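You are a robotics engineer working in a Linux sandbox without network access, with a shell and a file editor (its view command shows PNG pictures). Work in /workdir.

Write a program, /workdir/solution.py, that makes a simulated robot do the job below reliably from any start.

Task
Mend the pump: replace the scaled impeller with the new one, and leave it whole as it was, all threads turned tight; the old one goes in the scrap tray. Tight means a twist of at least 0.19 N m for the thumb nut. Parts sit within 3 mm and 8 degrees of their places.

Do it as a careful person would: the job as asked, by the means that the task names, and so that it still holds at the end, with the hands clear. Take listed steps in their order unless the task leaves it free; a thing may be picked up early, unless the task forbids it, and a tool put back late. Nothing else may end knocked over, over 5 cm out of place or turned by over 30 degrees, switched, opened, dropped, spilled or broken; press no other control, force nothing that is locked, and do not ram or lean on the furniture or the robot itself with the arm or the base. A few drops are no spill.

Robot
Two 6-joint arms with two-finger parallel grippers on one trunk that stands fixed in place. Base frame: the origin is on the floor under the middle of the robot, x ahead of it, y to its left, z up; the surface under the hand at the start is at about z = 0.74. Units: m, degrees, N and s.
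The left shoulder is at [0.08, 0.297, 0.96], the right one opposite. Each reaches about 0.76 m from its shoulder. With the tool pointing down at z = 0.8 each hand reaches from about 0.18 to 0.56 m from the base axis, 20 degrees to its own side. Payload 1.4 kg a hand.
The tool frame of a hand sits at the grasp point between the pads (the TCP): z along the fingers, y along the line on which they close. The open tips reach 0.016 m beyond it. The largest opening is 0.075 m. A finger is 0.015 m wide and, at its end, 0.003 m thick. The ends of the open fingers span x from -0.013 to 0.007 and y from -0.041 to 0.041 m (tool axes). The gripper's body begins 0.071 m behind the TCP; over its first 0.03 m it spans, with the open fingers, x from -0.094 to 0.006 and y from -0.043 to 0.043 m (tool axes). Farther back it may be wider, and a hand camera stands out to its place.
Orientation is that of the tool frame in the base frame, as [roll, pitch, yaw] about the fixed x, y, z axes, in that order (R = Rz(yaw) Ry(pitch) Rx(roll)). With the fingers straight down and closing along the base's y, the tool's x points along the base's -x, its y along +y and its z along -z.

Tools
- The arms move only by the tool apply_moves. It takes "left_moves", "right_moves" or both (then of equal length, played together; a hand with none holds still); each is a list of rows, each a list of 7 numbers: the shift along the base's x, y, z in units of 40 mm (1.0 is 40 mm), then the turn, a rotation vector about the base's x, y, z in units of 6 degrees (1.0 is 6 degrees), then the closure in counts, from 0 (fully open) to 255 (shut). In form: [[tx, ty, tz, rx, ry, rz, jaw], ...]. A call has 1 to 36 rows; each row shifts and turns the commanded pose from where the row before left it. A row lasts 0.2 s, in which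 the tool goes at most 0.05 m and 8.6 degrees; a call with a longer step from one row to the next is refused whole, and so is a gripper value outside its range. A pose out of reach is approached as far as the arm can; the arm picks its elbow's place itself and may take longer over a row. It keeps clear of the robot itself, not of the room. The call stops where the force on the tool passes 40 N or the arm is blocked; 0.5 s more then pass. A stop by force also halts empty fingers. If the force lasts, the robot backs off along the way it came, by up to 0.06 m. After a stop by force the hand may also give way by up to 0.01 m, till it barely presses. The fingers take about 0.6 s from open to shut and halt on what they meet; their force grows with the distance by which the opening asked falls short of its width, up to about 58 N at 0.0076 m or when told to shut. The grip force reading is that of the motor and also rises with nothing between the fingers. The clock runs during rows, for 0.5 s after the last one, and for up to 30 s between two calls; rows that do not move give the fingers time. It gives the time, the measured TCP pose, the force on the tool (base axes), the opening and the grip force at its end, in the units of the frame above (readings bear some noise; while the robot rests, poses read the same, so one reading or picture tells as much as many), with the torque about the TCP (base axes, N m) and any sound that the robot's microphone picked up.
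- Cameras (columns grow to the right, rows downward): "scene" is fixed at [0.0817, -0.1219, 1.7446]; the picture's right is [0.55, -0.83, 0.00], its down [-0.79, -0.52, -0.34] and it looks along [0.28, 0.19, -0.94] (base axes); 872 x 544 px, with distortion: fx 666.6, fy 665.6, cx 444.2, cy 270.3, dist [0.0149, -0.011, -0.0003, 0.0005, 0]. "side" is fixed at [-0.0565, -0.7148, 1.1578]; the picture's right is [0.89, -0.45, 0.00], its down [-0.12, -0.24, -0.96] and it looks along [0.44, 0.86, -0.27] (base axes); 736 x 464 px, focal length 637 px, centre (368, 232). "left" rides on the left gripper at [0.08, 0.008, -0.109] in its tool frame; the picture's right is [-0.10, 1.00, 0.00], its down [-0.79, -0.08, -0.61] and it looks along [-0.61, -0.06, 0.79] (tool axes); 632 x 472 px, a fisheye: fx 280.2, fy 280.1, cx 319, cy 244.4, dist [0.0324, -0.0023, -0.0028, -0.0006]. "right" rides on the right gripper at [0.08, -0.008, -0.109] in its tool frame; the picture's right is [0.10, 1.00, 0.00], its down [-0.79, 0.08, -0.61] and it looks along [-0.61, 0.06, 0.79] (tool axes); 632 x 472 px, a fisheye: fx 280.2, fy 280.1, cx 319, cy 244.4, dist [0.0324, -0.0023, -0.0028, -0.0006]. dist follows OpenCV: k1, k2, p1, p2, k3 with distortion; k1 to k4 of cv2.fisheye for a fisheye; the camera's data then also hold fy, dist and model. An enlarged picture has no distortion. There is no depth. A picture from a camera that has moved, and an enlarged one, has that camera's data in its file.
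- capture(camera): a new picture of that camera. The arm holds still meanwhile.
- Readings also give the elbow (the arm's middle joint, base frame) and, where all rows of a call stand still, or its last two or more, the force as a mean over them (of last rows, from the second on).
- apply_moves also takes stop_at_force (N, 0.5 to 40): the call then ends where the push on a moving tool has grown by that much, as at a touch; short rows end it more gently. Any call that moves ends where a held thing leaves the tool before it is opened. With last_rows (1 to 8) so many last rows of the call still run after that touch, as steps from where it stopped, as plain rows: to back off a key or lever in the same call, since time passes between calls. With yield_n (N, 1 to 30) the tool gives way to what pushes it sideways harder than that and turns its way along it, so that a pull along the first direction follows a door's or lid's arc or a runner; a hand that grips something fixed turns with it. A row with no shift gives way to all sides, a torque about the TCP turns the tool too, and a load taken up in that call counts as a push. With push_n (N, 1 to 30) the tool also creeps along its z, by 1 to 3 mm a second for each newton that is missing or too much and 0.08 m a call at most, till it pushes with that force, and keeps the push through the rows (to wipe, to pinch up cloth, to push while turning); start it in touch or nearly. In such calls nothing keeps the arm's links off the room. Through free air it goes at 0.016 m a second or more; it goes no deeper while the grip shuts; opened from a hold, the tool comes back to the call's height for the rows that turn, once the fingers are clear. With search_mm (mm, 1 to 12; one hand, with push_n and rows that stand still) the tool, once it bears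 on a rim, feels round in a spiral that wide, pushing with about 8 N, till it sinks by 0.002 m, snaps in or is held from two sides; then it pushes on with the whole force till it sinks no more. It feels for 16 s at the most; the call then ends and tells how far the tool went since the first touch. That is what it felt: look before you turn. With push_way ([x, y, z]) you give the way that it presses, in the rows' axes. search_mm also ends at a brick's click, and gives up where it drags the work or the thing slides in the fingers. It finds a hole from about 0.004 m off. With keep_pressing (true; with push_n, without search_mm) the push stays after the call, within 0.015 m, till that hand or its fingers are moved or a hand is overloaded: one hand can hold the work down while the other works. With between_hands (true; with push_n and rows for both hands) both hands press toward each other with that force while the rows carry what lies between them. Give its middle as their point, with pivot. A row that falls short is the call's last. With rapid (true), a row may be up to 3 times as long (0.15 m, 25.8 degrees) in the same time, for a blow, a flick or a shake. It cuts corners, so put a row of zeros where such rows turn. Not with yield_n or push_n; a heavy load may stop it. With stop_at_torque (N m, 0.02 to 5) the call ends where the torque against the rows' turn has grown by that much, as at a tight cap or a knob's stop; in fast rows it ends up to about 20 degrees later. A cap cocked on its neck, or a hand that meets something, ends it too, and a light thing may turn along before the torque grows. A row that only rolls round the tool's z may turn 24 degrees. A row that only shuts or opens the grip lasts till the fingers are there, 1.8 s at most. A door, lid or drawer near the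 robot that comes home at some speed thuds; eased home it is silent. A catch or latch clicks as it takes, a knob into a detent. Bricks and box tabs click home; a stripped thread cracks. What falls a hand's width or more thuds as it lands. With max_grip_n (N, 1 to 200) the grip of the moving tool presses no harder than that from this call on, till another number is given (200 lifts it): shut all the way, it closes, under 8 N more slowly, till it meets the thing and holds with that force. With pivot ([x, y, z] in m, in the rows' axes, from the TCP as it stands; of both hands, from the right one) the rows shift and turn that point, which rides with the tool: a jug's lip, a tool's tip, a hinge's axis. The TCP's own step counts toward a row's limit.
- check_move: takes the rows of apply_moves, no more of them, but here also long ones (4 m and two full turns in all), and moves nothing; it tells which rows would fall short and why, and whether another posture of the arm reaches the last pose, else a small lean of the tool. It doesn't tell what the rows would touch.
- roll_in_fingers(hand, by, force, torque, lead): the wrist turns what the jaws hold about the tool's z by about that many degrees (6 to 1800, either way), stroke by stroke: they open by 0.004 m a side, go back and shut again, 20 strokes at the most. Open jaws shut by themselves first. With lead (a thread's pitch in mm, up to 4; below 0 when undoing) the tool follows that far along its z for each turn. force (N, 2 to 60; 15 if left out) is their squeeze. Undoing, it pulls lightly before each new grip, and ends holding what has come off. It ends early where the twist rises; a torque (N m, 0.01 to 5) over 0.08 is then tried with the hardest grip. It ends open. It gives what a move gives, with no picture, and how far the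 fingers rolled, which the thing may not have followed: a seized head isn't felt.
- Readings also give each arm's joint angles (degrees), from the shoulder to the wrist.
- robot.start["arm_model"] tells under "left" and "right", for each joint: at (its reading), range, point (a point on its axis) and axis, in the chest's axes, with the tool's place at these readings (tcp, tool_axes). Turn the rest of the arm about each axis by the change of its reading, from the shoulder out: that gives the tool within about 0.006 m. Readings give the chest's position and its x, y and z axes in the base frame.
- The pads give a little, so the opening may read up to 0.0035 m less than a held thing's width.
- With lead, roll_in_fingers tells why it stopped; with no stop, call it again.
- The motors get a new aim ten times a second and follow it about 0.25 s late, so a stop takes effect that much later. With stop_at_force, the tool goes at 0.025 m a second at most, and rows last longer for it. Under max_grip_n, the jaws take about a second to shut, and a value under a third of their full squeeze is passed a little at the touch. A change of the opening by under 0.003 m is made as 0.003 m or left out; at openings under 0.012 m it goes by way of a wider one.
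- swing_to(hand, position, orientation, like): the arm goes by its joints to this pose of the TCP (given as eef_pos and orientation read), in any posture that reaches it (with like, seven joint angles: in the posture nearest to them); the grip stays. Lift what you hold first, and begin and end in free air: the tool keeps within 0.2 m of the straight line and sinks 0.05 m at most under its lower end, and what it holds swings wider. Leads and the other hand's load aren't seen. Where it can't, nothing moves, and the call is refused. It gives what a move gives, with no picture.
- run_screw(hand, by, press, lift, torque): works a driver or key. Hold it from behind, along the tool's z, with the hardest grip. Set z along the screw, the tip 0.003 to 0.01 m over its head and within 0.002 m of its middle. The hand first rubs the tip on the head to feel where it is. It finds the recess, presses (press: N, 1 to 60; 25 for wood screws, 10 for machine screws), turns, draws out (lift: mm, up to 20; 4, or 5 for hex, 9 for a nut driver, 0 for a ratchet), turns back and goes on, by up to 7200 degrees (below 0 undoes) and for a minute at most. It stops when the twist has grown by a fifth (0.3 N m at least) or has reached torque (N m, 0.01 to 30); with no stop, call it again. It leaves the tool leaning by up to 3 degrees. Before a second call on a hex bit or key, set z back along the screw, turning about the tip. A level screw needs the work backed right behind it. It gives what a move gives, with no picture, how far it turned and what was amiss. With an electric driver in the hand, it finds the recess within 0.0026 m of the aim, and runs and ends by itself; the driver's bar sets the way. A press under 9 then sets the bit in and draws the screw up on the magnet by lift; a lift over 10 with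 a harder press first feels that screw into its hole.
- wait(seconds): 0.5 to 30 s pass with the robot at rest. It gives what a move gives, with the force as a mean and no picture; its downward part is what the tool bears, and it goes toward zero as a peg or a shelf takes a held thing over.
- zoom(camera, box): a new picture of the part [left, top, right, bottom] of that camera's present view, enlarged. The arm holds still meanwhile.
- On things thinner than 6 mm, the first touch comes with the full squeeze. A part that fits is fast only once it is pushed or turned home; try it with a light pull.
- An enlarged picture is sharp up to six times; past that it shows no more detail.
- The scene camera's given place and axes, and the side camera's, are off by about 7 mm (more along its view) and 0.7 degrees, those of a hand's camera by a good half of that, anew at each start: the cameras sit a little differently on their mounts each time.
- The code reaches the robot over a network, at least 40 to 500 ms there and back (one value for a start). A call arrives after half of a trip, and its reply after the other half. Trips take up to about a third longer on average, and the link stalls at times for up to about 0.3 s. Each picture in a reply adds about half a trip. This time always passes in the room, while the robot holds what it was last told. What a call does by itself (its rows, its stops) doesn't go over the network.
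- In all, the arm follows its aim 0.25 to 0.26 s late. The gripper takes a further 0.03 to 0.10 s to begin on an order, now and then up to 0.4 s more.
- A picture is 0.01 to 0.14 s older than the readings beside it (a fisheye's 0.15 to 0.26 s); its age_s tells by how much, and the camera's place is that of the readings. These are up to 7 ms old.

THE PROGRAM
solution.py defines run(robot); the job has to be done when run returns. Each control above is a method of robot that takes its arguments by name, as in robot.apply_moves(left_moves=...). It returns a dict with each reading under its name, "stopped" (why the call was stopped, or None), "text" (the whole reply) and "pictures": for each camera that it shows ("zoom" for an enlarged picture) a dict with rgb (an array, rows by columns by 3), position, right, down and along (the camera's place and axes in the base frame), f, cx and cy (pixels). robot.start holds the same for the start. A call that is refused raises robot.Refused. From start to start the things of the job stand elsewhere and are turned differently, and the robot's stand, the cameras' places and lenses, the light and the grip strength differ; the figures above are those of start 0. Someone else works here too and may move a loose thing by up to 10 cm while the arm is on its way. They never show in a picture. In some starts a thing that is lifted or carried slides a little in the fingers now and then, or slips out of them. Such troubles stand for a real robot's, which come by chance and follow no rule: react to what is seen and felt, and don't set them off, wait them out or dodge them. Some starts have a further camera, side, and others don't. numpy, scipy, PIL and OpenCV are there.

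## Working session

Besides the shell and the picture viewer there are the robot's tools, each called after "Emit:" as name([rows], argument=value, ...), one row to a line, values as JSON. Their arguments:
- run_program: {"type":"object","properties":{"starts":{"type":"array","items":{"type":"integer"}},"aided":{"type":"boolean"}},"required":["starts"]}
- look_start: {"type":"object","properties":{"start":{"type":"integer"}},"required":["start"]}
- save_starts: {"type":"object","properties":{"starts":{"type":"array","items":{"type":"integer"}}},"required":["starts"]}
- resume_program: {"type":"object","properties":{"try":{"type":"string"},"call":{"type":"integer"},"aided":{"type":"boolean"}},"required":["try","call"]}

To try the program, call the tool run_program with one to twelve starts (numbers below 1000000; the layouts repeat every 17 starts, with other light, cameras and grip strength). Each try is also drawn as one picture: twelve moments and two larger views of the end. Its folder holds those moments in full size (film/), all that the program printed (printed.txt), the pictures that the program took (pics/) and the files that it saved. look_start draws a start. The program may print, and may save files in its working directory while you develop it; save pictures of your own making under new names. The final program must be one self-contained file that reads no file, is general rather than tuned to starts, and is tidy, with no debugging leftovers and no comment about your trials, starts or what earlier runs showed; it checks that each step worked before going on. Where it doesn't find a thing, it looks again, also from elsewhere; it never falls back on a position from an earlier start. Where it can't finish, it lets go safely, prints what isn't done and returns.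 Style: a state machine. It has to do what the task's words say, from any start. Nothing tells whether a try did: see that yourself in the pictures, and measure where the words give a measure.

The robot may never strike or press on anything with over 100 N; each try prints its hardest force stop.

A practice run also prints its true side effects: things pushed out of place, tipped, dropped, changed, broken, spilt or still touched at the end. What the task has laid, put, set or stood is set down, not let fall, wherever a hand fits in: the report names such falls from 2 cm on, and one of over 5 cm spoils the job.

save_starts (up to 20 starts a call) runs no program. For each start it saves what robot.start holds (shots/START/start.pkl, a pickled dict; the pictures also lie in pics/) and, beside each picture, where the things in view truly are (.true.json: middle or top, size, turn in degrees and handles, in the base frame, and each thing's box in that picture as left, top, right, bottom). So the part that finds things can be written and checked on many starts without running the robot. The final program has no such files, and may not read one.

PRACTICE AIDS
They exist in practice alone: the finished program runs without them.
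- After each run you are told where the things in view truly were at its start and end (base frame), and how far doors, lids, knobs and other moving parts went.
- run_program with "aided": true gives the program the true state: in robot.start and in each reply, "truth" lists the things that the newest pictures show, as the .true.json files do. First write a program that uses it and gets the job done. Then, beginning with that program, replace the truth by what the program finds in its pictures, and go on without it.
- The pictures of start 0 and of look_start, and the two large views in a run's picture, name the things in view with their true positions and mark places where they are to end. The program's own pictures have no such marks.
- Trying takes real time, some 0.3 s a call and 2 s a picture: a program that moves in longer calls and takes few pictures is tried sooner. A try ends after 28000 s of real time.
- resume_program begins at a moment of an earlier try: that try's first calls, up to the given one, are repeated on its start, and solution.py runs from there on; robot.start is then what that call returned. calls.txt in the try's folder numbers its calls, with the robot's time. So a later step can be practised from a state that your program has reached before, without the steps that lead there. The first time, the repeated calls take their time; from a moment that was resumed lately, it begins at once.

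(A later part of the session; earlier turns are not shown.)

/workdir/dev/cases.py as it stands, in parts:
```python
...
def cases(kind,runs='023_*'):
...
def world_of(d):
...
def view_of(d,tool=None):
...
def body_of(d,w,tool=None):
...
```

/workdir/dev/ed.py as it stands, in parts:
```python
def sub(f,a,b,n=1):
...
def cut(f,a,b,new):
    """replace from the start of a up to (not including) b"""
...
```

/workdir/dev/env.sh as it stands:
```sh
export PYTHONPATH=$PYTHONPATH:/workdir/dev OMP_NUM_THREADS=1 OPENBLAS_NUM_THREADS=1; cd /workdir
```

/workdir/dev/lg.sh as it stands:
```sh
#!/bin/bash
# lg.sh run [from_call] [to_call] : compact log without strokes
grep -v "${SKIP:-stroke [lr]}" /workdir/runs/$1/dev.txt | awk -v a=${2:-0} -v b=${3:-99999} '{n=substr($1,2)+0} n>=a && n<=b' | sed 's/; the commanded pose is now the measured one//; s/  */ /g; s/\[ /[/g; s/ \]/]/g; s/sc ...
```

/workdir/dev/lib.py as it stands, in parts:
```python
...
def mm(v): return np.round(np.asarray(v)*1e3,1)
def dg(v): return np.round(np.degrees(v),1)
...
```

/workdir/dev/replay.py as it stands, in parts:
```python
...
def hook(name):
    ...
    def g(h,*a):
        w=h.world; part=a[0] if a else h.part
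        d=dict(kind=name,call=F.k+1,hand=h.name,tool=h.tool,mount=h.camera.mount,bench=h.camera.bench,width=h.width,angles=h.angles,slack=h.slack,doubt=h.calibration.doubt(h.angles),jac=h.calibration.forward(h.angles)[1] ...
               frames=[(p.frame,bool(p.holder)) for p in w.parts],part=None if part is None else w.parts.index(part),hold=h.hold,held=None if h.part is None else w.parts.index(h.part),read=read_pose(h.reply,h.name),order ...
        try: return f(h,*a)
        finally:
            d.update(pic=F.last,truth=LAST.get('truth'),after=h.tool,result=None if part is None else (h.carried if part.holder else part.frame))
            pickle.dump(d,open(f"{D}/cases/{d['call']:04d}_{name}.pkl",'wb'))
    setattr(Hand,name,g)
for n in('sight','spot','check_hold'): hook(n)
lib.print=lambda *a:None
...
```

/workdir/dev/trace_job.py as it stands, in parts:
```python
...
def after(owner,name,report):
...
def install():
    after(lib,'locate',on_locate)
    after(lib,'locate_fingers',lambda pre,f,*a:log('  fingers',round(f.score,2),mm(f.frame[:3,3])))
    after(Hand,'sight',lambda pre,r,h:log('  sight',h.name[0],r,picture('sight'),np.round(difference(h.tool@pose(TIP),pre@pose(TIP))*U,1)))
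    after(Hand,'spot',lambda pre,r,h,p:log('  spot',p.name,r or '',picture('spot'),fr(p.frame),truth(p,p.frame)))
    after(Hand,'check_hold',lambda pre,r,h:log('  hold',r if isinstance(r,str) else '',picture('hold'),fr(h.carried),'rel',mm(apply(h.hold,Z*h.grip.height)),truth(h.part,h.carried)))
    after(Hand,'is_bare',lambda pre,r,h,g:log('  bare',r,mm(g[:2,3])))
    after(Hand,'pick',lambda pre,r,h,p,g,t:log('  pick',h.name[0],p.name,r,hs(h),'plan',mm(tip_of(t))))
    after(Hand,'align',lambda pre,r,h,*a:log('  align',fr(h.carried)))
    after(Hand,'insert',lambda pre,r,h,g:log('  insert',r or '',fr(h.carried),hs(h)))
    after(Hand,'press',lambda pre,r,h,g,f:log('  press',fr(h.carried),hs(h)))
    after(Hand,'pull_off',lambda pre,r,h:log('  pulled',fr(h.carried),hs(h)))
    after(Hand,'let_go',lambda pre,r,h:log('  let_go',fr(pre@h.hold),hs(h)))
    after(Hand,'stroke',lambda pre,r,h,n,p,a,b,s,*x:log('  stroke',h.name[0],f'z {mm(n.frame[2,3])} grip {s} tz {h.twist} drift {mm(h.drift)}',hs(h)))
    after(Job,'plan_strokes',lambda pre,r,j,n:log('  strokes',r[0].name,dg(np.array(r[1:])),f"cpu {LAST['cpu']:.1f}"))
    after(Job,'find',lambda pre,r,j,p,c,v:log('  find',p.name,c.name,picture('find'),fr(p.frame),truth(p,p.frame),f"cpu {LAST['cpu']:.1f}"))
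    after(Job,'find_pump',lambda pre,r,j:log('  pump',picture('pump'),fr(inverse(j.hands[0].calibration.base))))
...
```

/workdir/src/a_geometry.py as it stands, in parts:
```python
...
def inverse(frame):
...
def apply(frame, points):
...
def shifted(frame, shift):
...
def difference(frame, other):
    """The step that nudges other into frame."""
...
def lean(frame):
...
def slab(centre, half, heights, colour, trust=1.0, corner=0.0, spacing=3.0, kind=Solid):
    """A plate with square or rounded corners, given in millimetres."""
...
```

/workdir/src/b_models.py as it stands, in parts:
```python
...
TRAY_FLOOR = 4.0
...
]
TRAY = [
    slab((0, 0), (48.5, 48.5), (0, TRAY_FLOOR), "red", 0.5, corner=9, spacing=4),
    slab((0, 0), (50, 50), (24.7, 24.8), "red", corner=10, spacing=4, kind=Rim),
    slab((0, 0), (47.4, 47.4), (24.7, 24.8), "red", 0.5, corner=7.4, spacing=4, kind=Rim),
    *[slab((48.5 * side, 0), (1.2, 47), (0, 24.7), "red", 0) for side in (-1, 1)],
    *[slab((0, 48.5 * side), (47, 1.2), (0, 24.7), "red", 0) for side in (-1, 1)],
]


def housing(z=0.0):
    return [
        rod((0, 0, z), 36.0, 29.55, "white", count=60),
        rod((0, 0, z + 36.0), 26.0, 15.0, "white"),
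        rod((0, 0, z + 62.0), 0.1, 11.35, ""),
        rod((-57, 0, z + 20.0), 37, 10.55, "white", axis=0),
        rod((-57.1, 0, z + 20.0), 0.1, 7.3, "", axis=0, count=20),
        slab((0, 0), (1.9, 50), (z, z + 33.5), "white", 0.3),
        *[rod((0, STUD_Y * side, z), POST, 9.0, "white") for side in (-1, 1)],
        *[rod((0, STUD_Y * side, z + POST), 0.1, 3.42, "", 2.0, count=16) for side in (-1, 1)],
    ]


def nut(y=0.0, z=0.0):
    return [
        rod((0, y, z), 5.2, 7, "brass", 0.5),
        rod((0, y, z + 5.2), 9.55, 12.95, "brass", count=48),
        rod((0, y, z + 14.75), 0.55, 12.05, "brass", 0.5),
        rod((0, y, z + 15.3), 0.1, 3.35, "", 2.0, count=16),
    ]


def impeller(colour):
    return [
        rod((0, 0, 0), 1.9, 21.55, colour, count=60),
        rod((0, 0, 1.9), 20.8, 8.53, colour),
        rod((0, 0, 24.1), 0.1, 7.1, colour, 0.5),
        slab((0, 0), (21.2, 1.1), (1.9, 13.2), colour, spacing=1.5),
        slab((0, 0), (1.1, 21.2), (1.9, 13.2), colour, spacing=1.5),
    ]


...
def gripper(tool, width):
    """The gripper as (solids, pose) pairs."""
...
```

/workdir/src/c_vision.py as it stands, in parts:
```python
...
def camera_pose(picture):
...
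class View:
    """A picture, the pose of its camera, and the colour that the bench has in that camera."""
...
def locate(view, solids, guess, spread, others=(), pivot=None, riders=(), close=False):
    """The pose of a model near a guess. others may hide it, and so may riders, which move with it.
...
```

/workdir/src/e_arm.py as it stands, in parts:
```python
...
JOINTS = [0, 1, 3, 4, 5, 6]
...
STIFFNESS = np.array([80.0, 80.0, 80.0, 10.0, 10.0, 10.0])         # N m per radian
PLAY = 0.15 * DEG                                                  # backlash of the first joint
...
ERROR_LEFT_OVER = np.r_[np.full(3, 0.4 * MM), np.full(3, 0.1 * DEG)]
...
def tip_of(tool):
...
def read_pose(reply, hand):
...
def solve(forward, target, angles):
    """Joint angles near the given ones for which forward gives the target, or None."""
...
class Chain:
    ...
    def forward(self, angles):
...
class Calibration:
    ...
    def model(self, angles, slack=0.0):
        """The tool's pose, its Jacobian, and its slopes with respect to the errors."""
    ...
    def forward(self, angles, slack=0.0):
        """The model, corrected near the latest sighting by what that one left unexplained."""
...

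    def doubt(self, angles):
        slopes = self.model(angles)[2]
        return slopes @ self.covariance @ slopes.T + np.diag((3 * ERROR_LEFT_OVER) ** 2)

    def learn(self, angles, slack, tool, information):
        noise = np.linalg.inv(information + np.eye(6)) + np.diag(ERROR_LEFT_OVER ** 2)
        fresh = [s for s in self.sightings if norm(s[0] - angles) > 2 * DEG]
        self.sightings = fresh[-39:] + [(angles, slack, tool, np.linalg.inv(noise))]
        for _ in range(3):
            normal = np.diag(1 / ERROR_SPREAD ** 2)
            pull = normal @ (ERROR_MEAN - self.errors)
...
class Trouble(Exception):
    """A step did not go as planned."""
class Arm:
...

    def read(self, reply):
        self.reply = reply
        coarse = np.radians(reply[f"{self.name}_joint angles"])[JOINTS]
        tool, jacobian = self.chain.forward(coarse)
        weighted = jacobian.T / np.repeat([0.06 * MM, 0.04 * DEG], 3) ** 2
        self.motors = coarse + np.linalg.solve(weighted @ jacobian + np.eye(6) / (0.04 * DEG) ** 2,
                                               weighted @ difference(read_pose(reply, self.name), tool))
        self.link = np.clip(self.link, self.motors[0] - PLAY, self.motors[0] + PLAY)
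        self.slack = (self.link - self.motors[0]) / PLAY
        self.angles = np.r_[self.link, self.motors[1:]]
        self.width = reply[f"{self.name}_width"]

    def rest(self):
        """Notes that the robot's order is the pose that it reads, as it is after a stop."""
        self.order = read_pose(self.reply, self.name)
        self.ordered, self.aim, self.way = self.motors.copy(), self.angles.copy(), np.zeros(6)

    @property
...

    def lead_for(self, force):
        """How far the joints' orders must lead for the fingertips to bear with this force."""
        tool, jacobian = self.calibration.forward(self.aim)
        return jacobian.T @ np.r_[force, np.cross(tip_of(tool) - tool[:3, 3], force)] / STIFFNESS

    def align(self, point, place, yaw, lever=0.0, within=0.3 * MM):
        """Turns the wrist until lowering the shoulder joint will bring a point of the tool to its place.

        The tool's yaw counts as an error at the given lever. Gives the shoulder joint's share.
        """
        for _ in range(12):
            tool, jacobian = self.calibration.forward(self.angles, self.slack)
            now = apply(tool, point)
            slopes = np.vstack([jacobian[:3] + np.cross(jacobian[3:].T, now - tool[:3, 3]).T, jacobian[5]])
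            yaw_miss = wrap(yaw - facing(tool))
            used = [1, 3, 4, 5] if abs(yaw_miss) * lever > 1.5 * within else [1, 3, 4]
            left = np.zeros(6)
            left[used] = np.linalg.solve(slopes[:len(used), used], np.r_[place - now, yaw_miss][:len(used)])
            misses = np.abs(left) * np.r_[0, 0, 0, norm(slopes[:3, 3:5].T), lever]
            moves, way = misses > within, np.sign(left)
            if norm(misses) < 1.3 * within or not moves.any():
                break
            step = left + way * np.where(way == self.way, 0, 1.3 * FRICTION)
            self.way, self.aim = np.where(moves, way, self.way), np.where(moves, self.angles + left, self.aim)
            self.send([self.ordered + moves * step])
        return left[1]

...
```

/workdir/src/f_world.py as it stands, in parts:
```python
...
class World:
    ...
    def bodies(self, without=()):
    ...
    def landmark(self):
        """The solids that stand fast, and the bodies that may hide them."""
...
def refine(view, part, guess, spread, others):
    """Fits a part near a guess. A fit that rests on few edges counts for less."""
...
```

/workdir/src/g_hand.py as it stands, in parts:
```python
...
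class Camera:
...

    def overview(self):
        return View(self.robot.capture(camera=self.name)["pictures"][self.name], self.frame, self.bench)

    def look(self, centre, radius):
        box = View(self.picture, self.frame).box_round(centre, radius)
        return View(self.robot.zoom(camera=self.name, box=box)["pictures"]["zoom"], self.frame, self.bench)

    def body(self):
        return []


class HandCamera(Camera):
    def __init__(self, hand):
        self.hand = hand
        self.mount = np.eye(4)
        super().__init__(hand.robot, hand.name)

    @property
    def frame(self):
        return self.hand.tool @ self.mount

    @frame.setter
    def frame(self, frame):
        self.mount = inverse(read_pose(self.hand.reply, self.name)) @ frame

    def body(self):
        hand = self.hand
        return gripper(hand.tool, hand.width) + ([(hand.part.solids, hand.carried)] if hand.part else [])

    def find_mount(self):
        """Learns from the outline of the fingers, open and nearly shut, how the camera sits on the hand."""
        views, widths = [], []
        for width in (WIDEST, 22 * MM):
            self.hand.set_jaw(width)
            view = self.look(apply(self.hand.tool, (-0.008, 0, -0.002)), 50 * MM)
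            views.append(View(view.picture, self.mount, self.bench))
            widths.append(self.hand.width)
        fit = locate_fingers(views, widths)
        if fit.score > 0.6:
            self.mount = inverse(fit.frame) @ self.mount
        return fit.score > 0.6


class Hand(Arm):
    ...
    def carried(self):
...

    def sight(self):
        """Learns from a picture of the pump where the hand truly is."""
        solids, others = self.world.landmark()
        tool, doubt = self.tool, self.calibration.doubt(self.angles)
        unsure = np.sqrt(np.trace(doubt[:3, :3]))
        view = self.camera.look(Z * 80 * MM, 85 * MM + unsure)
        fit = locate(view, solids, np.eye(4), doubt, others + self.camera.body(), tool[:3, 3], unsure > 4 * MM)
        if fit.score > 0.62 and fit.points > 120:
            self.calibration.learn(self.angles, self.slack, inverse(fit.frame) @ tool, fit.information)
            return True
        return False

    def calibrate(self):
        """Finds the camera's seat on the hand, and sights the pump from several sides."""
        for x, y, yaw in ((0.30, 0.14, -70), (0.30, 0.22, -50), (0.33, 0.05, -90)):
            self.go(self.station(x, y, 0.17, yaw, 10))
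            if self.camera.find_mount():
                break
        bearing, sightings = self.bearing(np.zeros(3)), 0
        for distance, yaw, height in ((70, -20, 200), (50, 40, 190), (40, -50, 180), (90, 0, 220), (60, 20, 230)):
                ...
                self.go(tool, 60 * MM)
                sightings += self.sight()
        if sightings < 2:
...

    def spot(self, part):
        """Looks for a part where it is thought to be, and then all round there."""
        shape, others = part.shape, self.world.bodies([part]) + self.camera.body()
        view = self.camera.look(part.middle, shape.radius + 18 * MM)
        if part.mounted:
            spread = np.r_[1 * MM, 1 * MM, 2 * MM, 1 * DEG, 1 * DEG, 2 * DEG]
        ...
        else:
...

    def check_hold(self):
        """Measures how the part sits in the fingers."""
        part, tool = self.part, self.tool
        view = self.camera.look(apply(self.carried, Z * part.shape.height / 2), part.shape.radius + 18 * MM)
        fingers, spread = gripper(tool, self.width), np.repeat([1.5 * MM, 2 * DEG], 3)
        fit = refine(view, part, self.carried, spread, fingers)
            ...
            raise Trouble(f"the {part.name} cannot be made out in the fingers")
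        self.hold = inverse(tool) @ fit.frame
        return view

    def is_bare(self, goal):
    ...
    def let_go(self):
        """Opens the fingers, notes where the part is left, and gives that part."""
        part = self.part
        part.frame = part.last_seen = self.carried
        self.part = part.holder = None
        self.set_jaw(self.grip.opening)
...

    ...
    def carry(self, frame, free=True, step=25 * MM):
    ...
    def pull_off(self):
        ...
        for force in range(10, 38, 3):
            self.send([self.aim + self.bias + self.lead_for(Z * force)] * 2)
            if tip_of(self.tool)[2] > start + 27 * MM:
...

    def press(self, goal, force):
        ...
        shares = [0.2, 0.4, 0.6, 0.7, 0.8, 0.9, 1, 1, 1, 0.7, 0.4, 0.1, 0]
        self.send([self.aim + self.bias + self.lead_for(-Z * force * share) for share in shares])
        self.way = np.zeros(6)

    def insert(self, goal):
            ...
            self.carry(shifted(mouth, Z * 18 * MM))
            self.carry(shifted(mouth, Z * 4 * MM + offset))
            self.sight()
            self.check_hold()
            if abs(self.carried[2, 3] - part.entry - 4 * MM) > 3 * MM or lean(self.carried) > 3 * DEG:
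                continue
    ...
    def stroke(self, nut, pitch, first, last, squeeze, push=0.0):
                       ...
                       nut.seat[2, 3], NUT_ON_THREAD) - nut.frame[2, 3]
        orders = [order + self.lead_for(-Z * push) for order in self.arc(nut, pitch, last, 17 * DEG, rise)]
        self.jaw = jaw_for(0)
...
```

```bash
. /workdir/dev/env.sh; python - <<'E'
from ed import *
cut('b_models.py','def nut(','def impeller','''def nut(y=0.0, z=0.0):
    return [
        rod((0, y, z), 4.7, 6, "brass", 0.5),
        rod((0, y, z + 4.7), 9.7, 12.95, "brass", 0.6, count=48, rims=[0]),
        rod((0, y, z + 14.4), 0.9, 12.15, "brass", count=60),
        rod((0, y, z + 15.3), 0.1, 3.38, "", 1.5, count=20),
    ]


''')
cut('b_models.py','TRAY = [','def housing','''TRAY = [
    slab((0, 0), (46, 46), (0, TRAY_FLOOR), "red", 0, corner=7),
    slab((0, 0), (49.2, 49.2), (1.4, 1.5), "red", corner=10, spacing=4, kind=Rim),
    slab((0, 0), (50, 50), (24.7, 24.8), "red", corner=10, spacing=4, kind=Rim),
    slab((0, 0), (47.4, 47.4), (24.7, 24.8), "red", 0.5, corner=7.4, spacing=4, kind=Rim),
    *[slab((48.2 * side, 0), (0.8, 44), (1.5, 24.7), "red", 0) for side in (-1, 1)],
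    *[slab((0, 48.2 * side), (44, 0.8), (1.5, 24.7), "red", 0) for side in (-1, 1)],
]


''')
f='e_arm.py'
cut(f,'    def read(self, reply)','    def rest(self)','''    def read(self, reply):
        """Takes the joint angles from a reply, made finer by the pose that it gives."""
        self.reply, self.width = reply, reply[f"{self.name}_width"]
        coarse = np.radians(reply[f"{self.name}_joint angles"])[JOINTS]
        tool, jacobian = self.chain.forward(coarse)
        weighted = jacobian.T / np.repeat([0.06 * MM, 0.04 * DEG], 3) ** 2
        self.motors = coarse + np.linalg.solve(weighted @ jacobian + np.eye(6) / (0.04 * DEG) ** 2,
                                               weighted @ difference(read_pose(reply, self.name), tool))
        self.put_link(self.link)

    def put_link(self, angle):
        """Notes where the first link stands within its joint's backlash."""
        self.link = np.clip(angle, self.motors[0] - PLAY, self.motors[0] + PLAY)
        self.slack = (self.link - self.motors[0]) / PLAY
        self.angles = np.r_[self.link, self.motors[1:]]

''')
cut(f,'    def doubt(self','        fresh =','''    def doubt(self, angles):
        """The covariance of the tool's pose, and the tool's motion when the first link takes up its backlash."""
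        _, jacobian, slopes = self.model(angles)
        play = jacobian[:, 0] * PLAY
        return slopes @ self.covariance @ slopes.T + np.diag((2 * ERROR_LEFT_OVER) ** 2) + np.outer(play, play), play

    def learn(self, angles, slack, tool, information):
        play = self.doubt(angles)[1] / 2
        noise = np.linalg.inv(information + np.eye(6)) + np.diag(ERROR_LEFT_OVER ** 2) + np.outer(play, play)
''')
cut(f,'    def lead_for','    def align','''    def tip_jacobian(self):
        tool, jacobian = self.calibration.forward(self.aim)
        return np.vstack([jacobian[:3] + np.cross(jacobian[3:].T, tip_of(tool) - tool[:3, 3]).T])

    def lead_for(self, force, guided=0.0):
        """How far the joints' orders must lead for the fingertips to bear upward with this force.

        guided is the share of the soft arm's sideways swerve that is left to a shaft or stud to hold back.
        """
        tool, jacobian = self.calibration.forward(self.aim)
        slopes = jacobian[:3] + np.cross(jacobian[3:].T, tip_of(tool) - tool[:3, 3]).T
        straight = np.linalg.solve(slopes / STIFFNESS @ slopes.T, Z)
        return slopes.T @ (guided * straight / straight[2] + (1 - guided) * Z) * force / STIFFNESS

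''')
cut(f,'    def tip_jacobian','    def lead_for','')
f='g_hand.py'
sub(f,'self.lead_for(-Z * push)','self.lead_for(-push)')
sub(f,'self.lead_for(-Z * force * share)','self.lead_for(-force * share, 0.4)')
sub(f,'self.lead_for(Z * force)','self.lead_for(force, 0.9)')
cut(f,'class HandCamera','    def body(self):\n        hand','''class HandCamera(Camera):
    def __init__(self, hand):
        self.hand = hand
        super().__init__(hand.robot, hand.name)
        self.stated_mount = self.mount

    @property
    def frame(self):
        return self.hand.tool @ self.mount

    @frame.setter
    def frame(self, frame):
        self.mount = inverse(self.hand.chain.forward(self.hand.motors)[0]) @ frame

    def view(self, picture):
        """The arm may have crept on since its last reading; the picture's data tell where to."""
        hand = self.hand
        motors = solve(hand.chain.forward, camera_pose(picture) @ inverse(self.stated_mount), hand.motors)
        if motors is not None:
            hand.motors = motors
            hand.put_link(hand.link)
        return super().view(picture)

''')
sub(f,'''    def overview(self):
        return View(self.robot.capture(camera=self.name)["pictures"][self.name], self.frame, self.bench)
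''','''    def view(self, picture):
        return View(picture, self.frame, self.bench)

    def overview(self):
        return self.view(self.robot.capture(camera=self.name)["pictures"][self.name])
''')
sub(f,'''        return View(self.robot.zoom(camera=self.name, box=box)["pictures"]["zoom"], self.frame, self.bench)''','''        return self.view(self.robot.zoom(camera=self.name, box=box)["pictures"]["zoom"])''')
cut(f,'    def sight(self)','    def calibrate','''    def try_sight(self):
        """Learns from a picture of the pump where the hand truly is."""
        solids, riders = self.world.landmark()
        doubt, play = self.calibration.doubt(self.angles)
        view = self.camera.look(Z * 80 * MM, 85 * MM + np.sqrt(np.trace(doubt[:3, :3])))
        for widening in (3, 15):
            fit = locate(view, solids, np.eye(4), widening * doubt, self.camera.body(), self.tool[:3, 3], riders)
            if fit.score > 0.65 and fit.points > 120:
                tool = inverse(fit.frame) @ self.tool
                miss = difference(tool, self.calibration.model(self.angles, self.slack)[0])
                self.put_link(self.link + PLAY * play @ np.linalg.solve(doubt, miss))
                self.calibration.learn(self.angles, self.slack, tool, fit.information)
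                return True
        return False

    def sight(self):
        if not (self.try_sight() or self.try_sight()):
            raise Trouble(f"the {self.name} camera does not make out the pump")

''')
sub(f,'sightings += self.sight()','sightings += self.try_sight()')
sub(f,'''        shape, others = part.shape, self.world.bodies([part]) + self.camera.body()
        view = self.camera.look(part.middle, shape.radius + 18 * MM)
''','''        view = self.camera.look(part.middle, part.shape.radius + 18 * MM)
        others = self.world.bodies([part]) + self.camera.body()
''')
sub(f,'''        part, tool = self.part, self.tool
        view = self.camera.look(apply(self.carried, Z * part.shape.height / 2), part.shape.radius + 18 * MM)
        fingers, spread = gripper(tool, self.width),''','''        part = self.part
        view = self.camera.look(apply(self.carried, Z * part.shape.height / 2), part.shape.radius + 18 * MM)
        fingers, spread = gripper(self.tool, self.width),''')
sub(f,'''        self.hold = inverse(tool) @ fit.frame
        return view
''','''        self.hold = inverse(self.tool) @ fit.frame
''')
sub(f,'''            self.carry(shifted(mouth, Z * 4 * MM + offset))''','''            self.carry(shifted(mouth, Z * 6 * MM + offset))''')
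sub(f,'''abs(self.carried[2, 3] - part.entry - 4 * MM) > 3 * MM or''','''abs(self.carried[2, 3] - part.entry - 6 * MM) > 4 * MM or''')
t='/workdir/dev/trace_job.py'
sub(t,"after(Hand,'sight'","after(Hand,'try_sight'")
sub('/workdir/dev/replay.py',"for n in('sight',","for n in('try_sight',")
sub('/workdir/dev/replay.py',"h.calibration.doubt(h.angles),","h.calibration.doubt(h.angles)[0],")
sub('/workdir/dev/replay.py',"_{name}.pkl","_{name.replace('try_','')}.pkl")
E
cat > /tmp/a.py <<'E'
from cases import *
for d in cases('spot'):
    if d['part']==0:
        w=world_of(d); v=view_of(d); p=w.tray
        f=refine(v,p,p.frame,np.r_[4*MM,4*MM,2*MM,.7*DEG,.7*DEG,5*DEG],w.bodies([p])+body_of(d,w)); print(d['id'],round(f.score,2),f.points,mm(f.frame[:3,3]),dg(lean(f.frame)))
print([dg(lean(r)) for r in NUT.rests])
E
python /tmp/a.py; dev/lg.sh 023_start3 375 410 | cut -c1-150
```

```text
start1:405 0.76 120.375 [ 31.3 146.2  -0.3] 1.1
start3:253 0.71 99.0 [ -0.8 170.8  -0.8] 0.5
start7:156 0.61 112.0 [ 30.7 145.1  -0.6] 4.4
start7:162 0.64 108.375 [ 30.5 145.2  -1. ] 3.2
[0.0, 180.0, 35.0, 90.0]
c376 find nut scene 0.90 n 108 [-119.1 -154.4 16.8] lean 1.7 yaw -8.4 TRUE [-120. -160. 0.] tilt 0 yaw -39.0 cpu 2.3
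c376 STEP 27 START_NUT cpu 79
c378 spot nut TROUBLE 0.59 n 65 None TRUE [129. 61. 0.] tilt 180 yaw -51.0
c378 pick r nut TROUBLE tip [-117.2 -152.7 68.1] yaw 66.6 p 15.0 w 38.6 F [2. -0. 3.] plan [-118.4 -153.4 22.4]
c378 PRINT START_NUT: the nut is not where it was
c378 STEP 28 RECOVER cpu 82
c379 STEP 29 FIND_PARTS cpu 82
c383 find nut scene 0.92 n 108 [-119. -154.4 16.9] lean 1.1 yaw -10.0 TRUE [-120. -160. 0.] tilt 0 yaw -39.0 cpu 2.3
c383 STEP 30 START_NUT cpu 85
c385 spot nut TROUBLE 0.46 n 67 None TRUE [129. 61. 0.] tilt 180 yaw -51.0
c385 pick r nut TROUBLE tip [-117.2 -151.9 68.9] yaw 65.3 p 15.3 w 38.6 F [2. 0. 4.] plan [-118.3 -153.4 22.6]
c385 PRINT START_NUT: the nut is not where it was
c385 STEP 31 RECOVER cpu 88
c386 STEP 32 FIND_PARTS cpu 88
c390 find nut scene 0.91 n 108 [-119. -154.4 16.7] lean 1.3 yaw -10.0 TRUE [-120. -160. 0.] tilt 0 yaw -39.0 cpu 2.3
c390 STEP 33 START_NUT cpu 90
c392 spot nut TROUBLE 0.48 n 67 None TRUE [129. 61. 0.] tilt 180 yaw -51.0
c392 pick r nut TROUBLE tip [-116.4 -151.6 68.4] yaw 65.4 p 15.2 w 38.6 F [2. 0. 2.] plan [-118.3 -153.5 22.4]
c392 PRINT START_NUT: the nut is not where it was
c392 STEP 34 RECOVER cpu 93
c393 STEP 35 FIND_PARTS cpu 93
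c397 find nut scene 0.91 n 108 [-119. -154.4 16.8] lean 1.5 yaw -8.0 TRUE [-120. -160. 0.] tilt 0 yaw -39.0 cpu 2.4
c397 STEP 36 START_NUT cpu 96
c399 spot nut TROUBLE 0.45 n 69 None TRUE [129. 61. 0.] tilt 180 yaw -51.0
c399 pick r nut TROUBLE tip [-115.2 -152.5 68.9] yaw 67.3 p 15.2 w 38.6 F [1. -0. 3.] plan [-118.4 -153.4 22.4]
c399 PRINT START_NUT: the nut is not where it was
c399 STEP 37 RECOVER cpu 99
c400 STEP 38 FIND_PARTS cpu 99
c404 find nut scene 0.91 n 108 [-119. -154.3 16.8] lean 1.5 yaw -7.7 TRUE [-120. -160. 0.] tilt 0 yaw -39.0 cpu 2.4
c404 STEP 39 START_NUT cpu 102
c406 spot nut TROUBLE 0.51 n 69 None TRUE [129. 61. 0.] tilt 180 yaw -51.0
c406 pick r nut TROUBLE tip [-117.1 -152.4 69.5] yaw 67.6 p 15.2 w 38.6 F [-0. 1. 2.] plan [-118.4 -153.4 22.4]
c406 PRINT START_NUT: the nut is not where it was
c406 STEP 40 RECOVER cpu 105
c407 STEP 41 FIND_PARTS cpu 105
```

```bash
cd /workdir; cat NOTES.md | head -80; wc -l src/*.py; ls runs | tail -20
```

```text
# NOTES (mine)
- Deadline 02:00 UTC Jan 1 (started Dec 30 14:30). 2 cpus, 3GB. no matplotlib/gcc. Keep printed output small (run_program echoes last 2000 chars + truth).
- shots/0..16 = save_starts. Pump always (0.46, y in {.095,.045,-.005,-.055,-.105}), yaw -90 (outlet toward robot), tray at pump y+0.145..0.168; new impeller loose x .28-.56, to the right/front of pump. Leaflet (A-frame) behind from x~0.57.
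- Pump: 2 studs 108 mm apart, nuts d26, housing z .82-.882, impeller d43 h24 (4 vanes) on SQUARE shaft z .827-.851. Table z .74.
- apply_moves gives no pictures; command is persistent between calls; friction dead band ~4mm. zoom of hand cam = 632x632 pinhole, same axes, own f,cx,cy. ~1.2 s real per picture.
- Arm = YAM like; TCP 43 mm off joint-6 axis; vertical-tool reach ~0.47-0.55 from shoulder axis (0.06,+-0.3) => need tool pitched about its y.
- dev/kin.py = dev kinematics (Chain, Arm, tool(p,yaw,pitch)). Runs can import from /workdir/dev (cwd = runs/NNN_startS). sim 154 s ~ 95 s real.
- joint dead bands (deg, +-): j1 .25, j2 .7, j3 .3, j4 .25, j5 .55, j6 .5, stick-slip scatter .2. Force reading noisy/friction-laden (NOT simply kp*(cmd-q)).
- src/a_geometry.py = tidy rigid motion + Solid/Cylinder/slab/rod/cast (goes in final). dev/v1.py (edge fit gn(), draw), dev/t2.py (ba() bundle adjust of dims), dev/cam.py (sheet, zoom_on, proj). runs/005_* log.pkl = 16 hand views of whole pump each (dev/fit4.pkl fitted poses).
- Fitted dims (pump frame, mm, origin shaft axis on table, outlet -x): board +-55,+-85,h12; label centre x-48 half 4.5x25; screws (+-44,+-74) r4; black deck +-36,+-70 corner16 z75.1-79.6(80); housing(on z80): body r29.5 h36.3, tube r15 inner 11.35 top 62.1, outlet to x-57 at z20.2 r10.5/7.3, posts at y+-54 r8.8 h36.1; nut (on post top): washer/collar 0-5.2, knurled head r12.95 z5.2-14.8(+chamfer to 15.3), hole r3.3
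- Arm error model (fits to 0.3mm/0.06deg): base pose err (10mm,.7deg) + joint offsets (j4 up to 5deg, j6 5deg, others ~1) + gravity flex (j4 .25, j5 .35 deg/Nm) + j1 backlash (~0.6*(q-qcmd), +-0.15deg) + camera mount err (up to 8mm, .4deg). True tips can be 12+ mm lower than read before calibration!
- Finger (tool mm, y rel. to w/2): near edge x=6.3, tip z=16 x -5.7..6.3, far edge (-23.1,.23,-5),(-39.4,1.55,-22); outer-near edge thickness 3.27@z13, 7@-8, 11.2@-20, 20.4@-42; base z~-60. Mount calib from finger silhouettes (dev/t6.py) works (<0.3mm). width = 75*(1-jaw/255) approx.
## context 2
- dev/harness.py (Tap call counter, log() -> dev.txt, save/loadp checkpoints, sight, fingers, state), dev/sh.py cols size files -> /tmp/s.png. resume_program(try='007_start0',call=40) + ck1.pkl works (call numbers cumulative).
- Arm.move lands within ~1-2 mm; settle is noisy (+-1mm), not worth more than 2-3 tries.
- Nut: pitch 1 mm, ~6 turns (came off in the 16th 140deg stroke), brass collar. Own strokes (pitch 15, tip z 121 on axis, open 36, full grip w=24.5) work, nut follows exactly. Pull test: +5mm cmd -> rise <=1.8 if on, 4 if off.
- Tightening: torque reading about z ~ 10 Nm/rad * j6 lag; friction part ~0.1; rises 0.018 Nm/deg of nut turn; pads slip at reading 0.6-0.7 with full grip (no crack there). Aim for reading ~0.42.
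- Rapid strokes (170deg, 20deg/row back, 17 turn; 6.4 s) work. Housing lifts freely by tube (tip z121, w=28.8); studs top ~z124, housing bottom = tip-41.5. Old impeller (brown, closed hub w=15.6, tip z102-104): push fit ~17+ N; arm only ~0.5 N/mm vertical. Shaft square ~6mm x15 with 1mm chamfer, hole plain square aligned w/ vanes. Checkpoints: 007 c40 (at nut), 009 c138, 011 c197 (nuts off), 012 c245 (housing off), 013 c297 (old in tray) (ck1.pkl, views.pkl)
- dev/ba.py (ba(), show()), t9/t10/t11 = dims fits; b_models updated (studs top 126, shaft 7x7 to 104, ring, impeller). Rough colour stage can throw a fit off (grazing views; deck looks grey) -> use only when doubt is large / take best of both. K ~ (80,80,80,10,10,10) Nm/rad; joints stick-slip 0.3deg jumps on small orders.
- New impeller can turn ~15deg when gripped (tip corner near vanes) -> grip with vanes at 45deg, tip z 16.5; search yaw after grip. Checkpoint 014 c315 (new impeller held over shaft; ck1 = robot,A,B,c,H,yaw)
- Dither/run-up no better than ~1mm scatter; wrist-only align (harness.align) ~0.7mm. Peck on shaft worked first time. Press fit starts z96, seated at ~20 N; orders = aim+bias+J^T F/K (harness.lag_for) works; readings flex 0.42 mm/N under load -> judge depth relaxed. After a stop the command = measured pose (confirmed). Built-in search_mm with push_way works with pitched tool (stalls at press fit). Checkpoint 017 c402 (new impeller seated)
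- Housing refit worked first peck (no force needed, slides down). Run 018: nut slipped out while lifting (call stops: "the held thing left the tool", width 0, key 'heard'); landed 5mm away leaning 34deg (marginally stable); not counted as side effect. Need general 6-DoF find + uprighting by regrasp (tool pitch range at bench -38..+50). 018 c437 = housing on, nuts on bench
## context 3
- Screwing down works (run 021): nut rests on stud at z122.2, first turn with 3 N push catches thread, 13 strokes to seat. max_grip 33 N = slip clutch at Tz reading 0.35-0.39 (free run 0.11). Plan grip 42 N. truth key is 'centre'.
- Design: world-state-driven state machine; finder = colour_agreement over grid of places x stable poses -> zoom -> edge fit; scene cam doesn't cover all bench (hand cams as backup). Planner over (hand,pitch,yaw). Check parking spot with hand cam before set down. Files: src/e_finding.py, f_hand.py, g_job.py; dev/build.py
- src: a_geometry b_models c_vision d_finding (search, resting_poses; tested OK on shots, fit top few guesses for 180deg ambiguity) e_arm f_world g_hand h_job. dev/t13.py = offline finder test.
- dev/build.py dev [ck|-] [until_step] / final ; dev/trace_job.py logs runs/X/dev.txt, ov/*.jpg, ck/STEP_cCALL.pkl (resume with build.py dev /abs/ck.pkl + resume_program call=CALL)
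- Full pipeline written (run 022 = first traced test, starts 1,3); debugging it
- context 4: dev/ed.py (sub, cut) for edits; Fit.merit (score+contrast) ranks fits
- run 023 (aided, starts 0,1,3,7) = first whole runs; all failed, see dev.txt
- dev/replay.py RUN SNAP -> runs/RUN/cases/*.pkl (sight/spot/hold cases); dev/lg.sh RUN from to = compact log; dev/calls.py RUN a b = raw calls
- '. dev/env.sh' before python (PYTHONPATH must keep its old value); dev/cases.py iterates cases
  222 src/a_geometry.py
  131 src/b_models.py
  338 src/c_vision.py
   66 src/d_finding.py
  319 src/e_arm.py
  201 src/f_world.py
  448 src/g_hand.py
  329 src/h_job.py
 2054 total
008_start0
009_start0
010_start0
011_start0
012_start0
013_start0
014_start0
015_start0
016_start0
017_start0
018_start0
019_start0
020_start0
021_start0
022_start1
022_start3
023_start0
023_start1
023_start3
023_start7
```

```bash
cd /workdir; cat src/h_job.py
```

```text
# ---------------------------------------------------------------- the job

class State(Enum):
    FIND_PUMP = auto()
    FIND_PARTS = auto()
    CALIBRATE = auto()
    UNSCREW_NUT = auto()
    LIFT_HOUSING = auto()
    SCRAP_OLD = auto()
    FIT_NEW = auto()
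    FIT_HOUSING = auto()
    START_NUT = auto()
    TIGHTEN_NUT = auto()
    INSPECT = auto()
    RECOVER = auto()
    DONE = auto()


class Job:
    """The state machine. Which state comes next follows from where the parts are."""

    RELAY = 7.0     # the cost of putting a part down on the way, to take it anew
    PATIENCE = 40   # how many steps beyond the plan may be spent

    def __init__(self, robot):
        self.robot, self.world = robot, World()
        self.scene = Camera(robot, "scene")
        self.hands = [Hand(robot, name, self.world) for name in ("left", "right")]
        self.active = None
        self.pump_found = self.inspected = False
        self.to_tighten = []
        self.state, self.steps = State.FIND_PUMP, 0
        self.handlers = {
            State.FIND_PUMP: self.find_pump, State.FIND_PARTS: self.find_parts, State.CALIBRATE: self.calibrate,
            State.UNSCREW_NUT: self.unscrew_nut, State.LIFT_HOUSING: self.lift_housing,
            State.SCRAP_OLD: self.scrap_old, State.FIT_NEW: self.fit_new, State.FIT_HOUSING: self.fit_housing,
            State.START_NUT: self.start_nut, State.TIGHTEN_NUT: self.tighten_nut,
            State.INSPECT: self.inspect, State.RECOVER: self.recover}

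    def run(self):
        while self.state is not State.DONE and self.steps < 15 + self.PATIENCE:
            self.step()
        self.finish()

    def step(self):
        self.steps += 1
        try:
            self.handlers[self.state]()
            self.state = self.next_state()
        except (Trouble, self.robot.Refused) as trouble:
            print(f"{self.state.name}: {trouble}")
            self.state = State.RECOVER

    def next_state(self):
        world = self.world
        if not self.pump_found:
            return State.FIND_PUMP
        if any(part.frame is None for part in world.parts):
            return State.FIND_PARTS
        if not all(hand.calibrated for hand in self.hands):
            return State.CALIBRATE
        if not (world.new.seated and world.scrapped):
            if not world.new.seated and any(nut.mounted or nut.holder for nut in world.nuts):
                return State.UNSCREW_NUT
            if not world.new.seated and (world.housing.mounted or world.housing.holder):
                return State.LIFT_HOUSING
            return State.FIT_NEW if world.scrapped or world.new.holder else State.SCRAP_OLD
        if not world.housing.seated:
            return State.FIT_HOUSING
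        if any(nut.mounted for nut in self.to_tighten):
            return State.TIGHTEN_NUT
        if not all(nut.mounted for nut in world.nuts):
            return State.START_NUT
        return State.DONE if self.inspected else State.INSPECT

    # ------------------------------------------------------------ looking round

    def use(self, hand):
        """Makes a hand the one that works, with the other out of its way."""
        for other in self.hands:
            if other is not hand:
                other.park()
        self.active = hand
        if self.pump_found and not hand.calibrated and not hand.part:
            hand.calibrate()
        return hand

    def calibrate(self):
        for hand in self.hands:
            self.use(hand)

    def cameras(self):
        """The scene camera with both arms out of its view, and then the hands' cameras from several places."""
        for hand in self.hands:
            hand.park()
        yield self.scene
        for place in ((0.27, 0.12, 0.2, -25, 5), (0.30, 0.28, 0.2, 10, 15), (0.40, 0.18, 0.2, -80, 10)):
            for hand in self.hands:
                if not hand.part:
                    self.use(hand).go(hand.station(*place), WIDEST)
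                    yield hand.camera

    def find_pump(self):
        places = grid((0.42, 0, BENCH_HEIGHT), (0.2, 0.35), 12 * MM)
        spread = np.r_[8 * MM, 8 * MM, 6 * MM, 0.7 * DEG, 0.7 * DEG, 8 * DEG]
        for camera in self.cameras():
            guesses = search(camera.overview(), WHOLE_PUMP, turns_of(np.eye(4), 2 * np.pi, 20 * DEG),
                             places, 12 * MM, camera.body())[:4]
            if not guesses:
                continue
            view = camera.look(guesses[0][:3, 3] + Z * 70 * MM, 130 * MM)
            fit = max((locate(view, WHOLE_PUMP, guess, spread, camera.body()) for guess in guesses), key=MERIT)
            if fit.score > FITS:
                base = inverse(upright(np.r_[fit.frame[:2, 3], BENCH_HEIGHT], heading(fit.frame)))
                self.scene.frame = (inverse(fit.frame) if camera is self.scene else base) @ self.scene.frame
                for hand in self.hands:
                    hand.calibration.base = base
                self.pump_found = True
                return
        raise Trouble("the pump is not to be seen")

    def find_parts(self):
        """Looks for every part whose place is not known, and maps the bench."""
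        world = self.world
        for camera in self.cameras():
            view = camera.overview()
            for part in world.parts:
                if part.frame is None:
                    self.find(part, camera, view)
            if camera is self.scene:
                world.bench = BenchMap(view, world.bodies())
            if all(part.frame is not None for part in world.parts):
                return
        raise Trouble("a part is not to be seen")

    def find(self, part, camera, view):
        world, shape = self.world, part.shape
        step = max(4 * MM, shape.radius / 6)
        places = world.surface(grid((-0.06, 0, 0), (0.26, 0.45), step), part)
        others = world.bodies([part]) + camera.body()
        places = places[gaps([body for body in world.loose_bodies([part]) if body[0] is part.solids], places + Z * 8 * MM) > 0]
        guesses = search(view, part.solids, shape.turns(np.eye(4), 2 * step), places, step, others, count=4)
        guesses = apart(guesses, 20 * MM)[:4] + ([] if part.last_seen is None else [part.last_seen])
        best = Fit(None)
        for guess in guesses:
            if best.score < SURE:
                centre, radius = guess[:3, 3], 10 * MM + shape.radius / 2
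                close = camera.look(centre + Z * shape.height / 2, shape.radius + 2 * radius)
                best = max(best, identify(close, part, centre, radius, world, camera.body()), key=MERIT)
        if best.score > FITS:
            part.frame = part.last_seen = best.frame

    # ------------------------------------------------------------ moving parts

    def goals_on_bench(self, part, penalty=0.0):
        return [(penalty + 0.3 * rank, upright(spot, yaw)) for rank, spot in enumerate(self.world.spots(part))
                for yaw in np.arange(24) * 15 * DEG]

    def goals_in_tray(self):
        return [(0, self.world.tray.frame @ upright(Z * TRAY_FLOOR * MM, yaw)) for yaw in np.arange(24) * 15 * DEG]

    def goals_on_seat(self, part):
        return [(0, part.seat @ upright((0, 0, 0), yaw))
                for yaw in np.arange(0, 2 * np.pi - 0.01, part.shape.period or 15 * DEG)]

    def take(self, part, goals):
        """Picks a part up with the hand and the grip that serve best for one of its goals."""
        while not part.holder:
            options = [(hand.awkwardness(tool) + 0.5 * (hand is not self.active), hand, grip, tool)
                       for grip in part.shape.grips for tool in grip.tools(part.frame) for hand in self.hands]
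            best, limit = None, 40.0
            for bound, hand, grip, tool in sorted(options, key=lambda option: option[0]):
                if bound >= limit:
                    break
                cost = hand.strain(tool, part, grip) + 0.5 * (hand is not self.active)
                if cost < limit:
                    goal, rest = hand.best_goal(part, grip, inverse(tool) @ part.frame, goals, limit - cost)
                    if goal is not None:
                        best, limit = (hand, grip, tool), cost + rest
            if best is None:
                raise Trouble(f"there is no way to take the {part.name}")
            hand, grip, tool = best
            self.use(hand).pick(part, grip, tool)
        return part.holder

    def bring(self, part, goals):
        """Carries a part to just above the best of its goals. Gives the hand and that goal."""
        hand = self.take(part, goals)
        if part.shape.grips is IMPELLER_GRIPS and part.is_on(hand.carried):
            hand.pull_off()
        goal = hand.best_goal(part, hand.grip, hand.hold, goals)[0]
        if goal is None:
            raise Trouble(f"there is no place to which to bring the {part.name}")
        height = part.entry + 20 * MM if self.on_seat(part, goal) else goal[2, 3] + HOVER
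        hand.go(shifted(goal, Z * (height - goal[2, 3])) @ inverse(hand.hold))
        hand.check_hold()
        return hand, goal

    @staticmethod
    def on_seat(part, goal):
        return norm(goal[:3, 3] - part.seat[:3, 3]) < MM

    @staticmethod
    def set_aside(hand, goal):
        if hand.is_bare(goal):
            hand.set_down(goal)

    def fit(self, part, force):
        """Puts a part on its stud or shaft and pushes it down, unless it must first be put down on the way."""
        if part.mounted:
            goal = part.seat @ upright((0, 0, 0), heading(part.frame) - part.yaw_miss(part.frame))
            hand = self.take(part, [(0, goal)])
        else:
            hand, goal = self.bring(part, self.goals_on_seat(part) + self.relay(part))
            if not self.on_seat(part, goal):
                self.set_aside(hand, goal)
                return
            hand.sight()
            hand.insert(goal)
        if part in self.world.nuts:
            goal = shifted(goal, Z * (NUT_ON_THREAD - goal[2, 3]))
        if part is self.world.housing:
            hand.carry(goal, free=False, step=4 * MM)
        hand.press(goal, force)
        hand.look_back(hand.let_go())

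    def relay(self, part):
        return self.goals_on_bench(part, self.RELAY + 0.1 * self.steps)

    def plan_strokes(self, nut):
        """The hand, its pitch and the range of yaws that serve best for turning a nut."""
        options = []
        for hand in self.hands:
            for pitch in np.array([15, 20, 25, 30]) * DEG:
                low, high = hand.sweep(nut, pitch)
                if high - low > 60 * DEG:
                    cost = hand.strain(nut.shape.grips[0].tool(nut.frame, (low + high) / 2, pitch), nut, nut.shape.grips[0])
                    cost += (np.pi - high + low) / (25 * DEG) + 0.5 * (hand is not self.active)
                    options.append((cost, hand, pitch, low, high))
        if not options:
            raise Trouble("a thumb nut is out of reach")
        return min(options, key=lambda option: option[0])[1:]

    # ------------------------------------------------------------ the states

    def unscrew_nut(self):
        nut = max(self.world.nuts, key=lambda nut: (bool(nut.holder), nut.mounted))
        if nut.mounted:
            hand, *strokes = self.plan_strokes(nut)
            self.use(hand).unscrew(nut, *strokes)
        self.set_aside(*self.bring(nut, self.goals_on_bench(nut)))

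    def lift_housing(self):
        housing = self.world.housing
        self.set_aside(*self.bring(housing, self.goals_on_bench(housing)))

    def scrap_old(self):
        old, tray = self.world.old, self.world.tray
        hand, goal = self.bring(old, self.goals_in_tray() + self.relay(old))
        if norm((goal - tray.frame)[:2, 3]) > MM:
            self.set_aside(hand, goal)
            return
        before = tray.frame
        hand.spot(tray)
        if norm((tray.frame - before)[:2, 3]) < 15 * MM:
            hand.set_down(shifted(goal, (tray.frame - before)[:3, 3]))

    def fit_new(self):
        self.fit(self.world.new, 33)

    def fit_housing(self):
        self.fit(self.world.housing, 18)

    def start_nut(self):
        nut = max(self.world.nuts, key=lambda nut: (bool(nut.holder), not nut.mounted))
        self.to_tighten = [nut] + [other for other in self.world.nuts if other is not nut]
        self.fit(nut, 5)

    def tighten_nut(self):
        nut = next(nut for nut in self.to_tighten if nut.mounted)
        hand, *strokes = self.plan_strokes(nut)
        if not self.use(hand).screw_down(nut, *strokes):
            raise Trouble("the thumb nut does not get tight")
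        self.to_tighten.remove(nut)

    def inspect(self):
        """Has the tray and the old impeller found anew, now that the hands are done."""
        self.world.old.frame = self.world.tray.frame = None
        self.inspected = True

    def recover(self):
        """Sorts out what the hand has after a trouble."""
        hand = self.active
        if hand is None:
            return
        part = hand.part
        if part and not hand.holds(hand.grip):
            part.last_seen, part.frame = hand.carried, None
            hand.part = part.holder = None
        if not hand.part:
            hand.set_jaw(max(hand.width + 12 * MM, 35 * MM), max_grip_n=FULL_GRIP)
        elif part.is_on(hand.carried):
            hand.look_back(hand.let_go())

    def finish(self):
        """Puts down what is still held, takes the hands away and tells what is not done."""
        for hand in self.hands:
            for _ in range(3):
                try:
                    if hand.part:
                        self.set_aside(*self.bring(hand.part, self.goals_on_bench(hand.part)))
                    if not hand.part:
                        hand.park()
                except (Trouble, self.robot.Refused):
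                    self.active = hand
                    self.recover()
        world = self.world
        for done, what in ((world.scrapped, "the scaled impeller is not in the scrap tray"),
                           (world.new.seated, "the new impeller is not on its shaft"),
                           (world.housing.seated, "the housing is not in its place"),
                           (all(nut.seated for nut in world.nuts) and not self.to_tighten,
                            "the thumb nuts are not both tight")):
            if not done:
                print(f"Not done: {what}.")


def run(robot):
    Job(robot).run()
```

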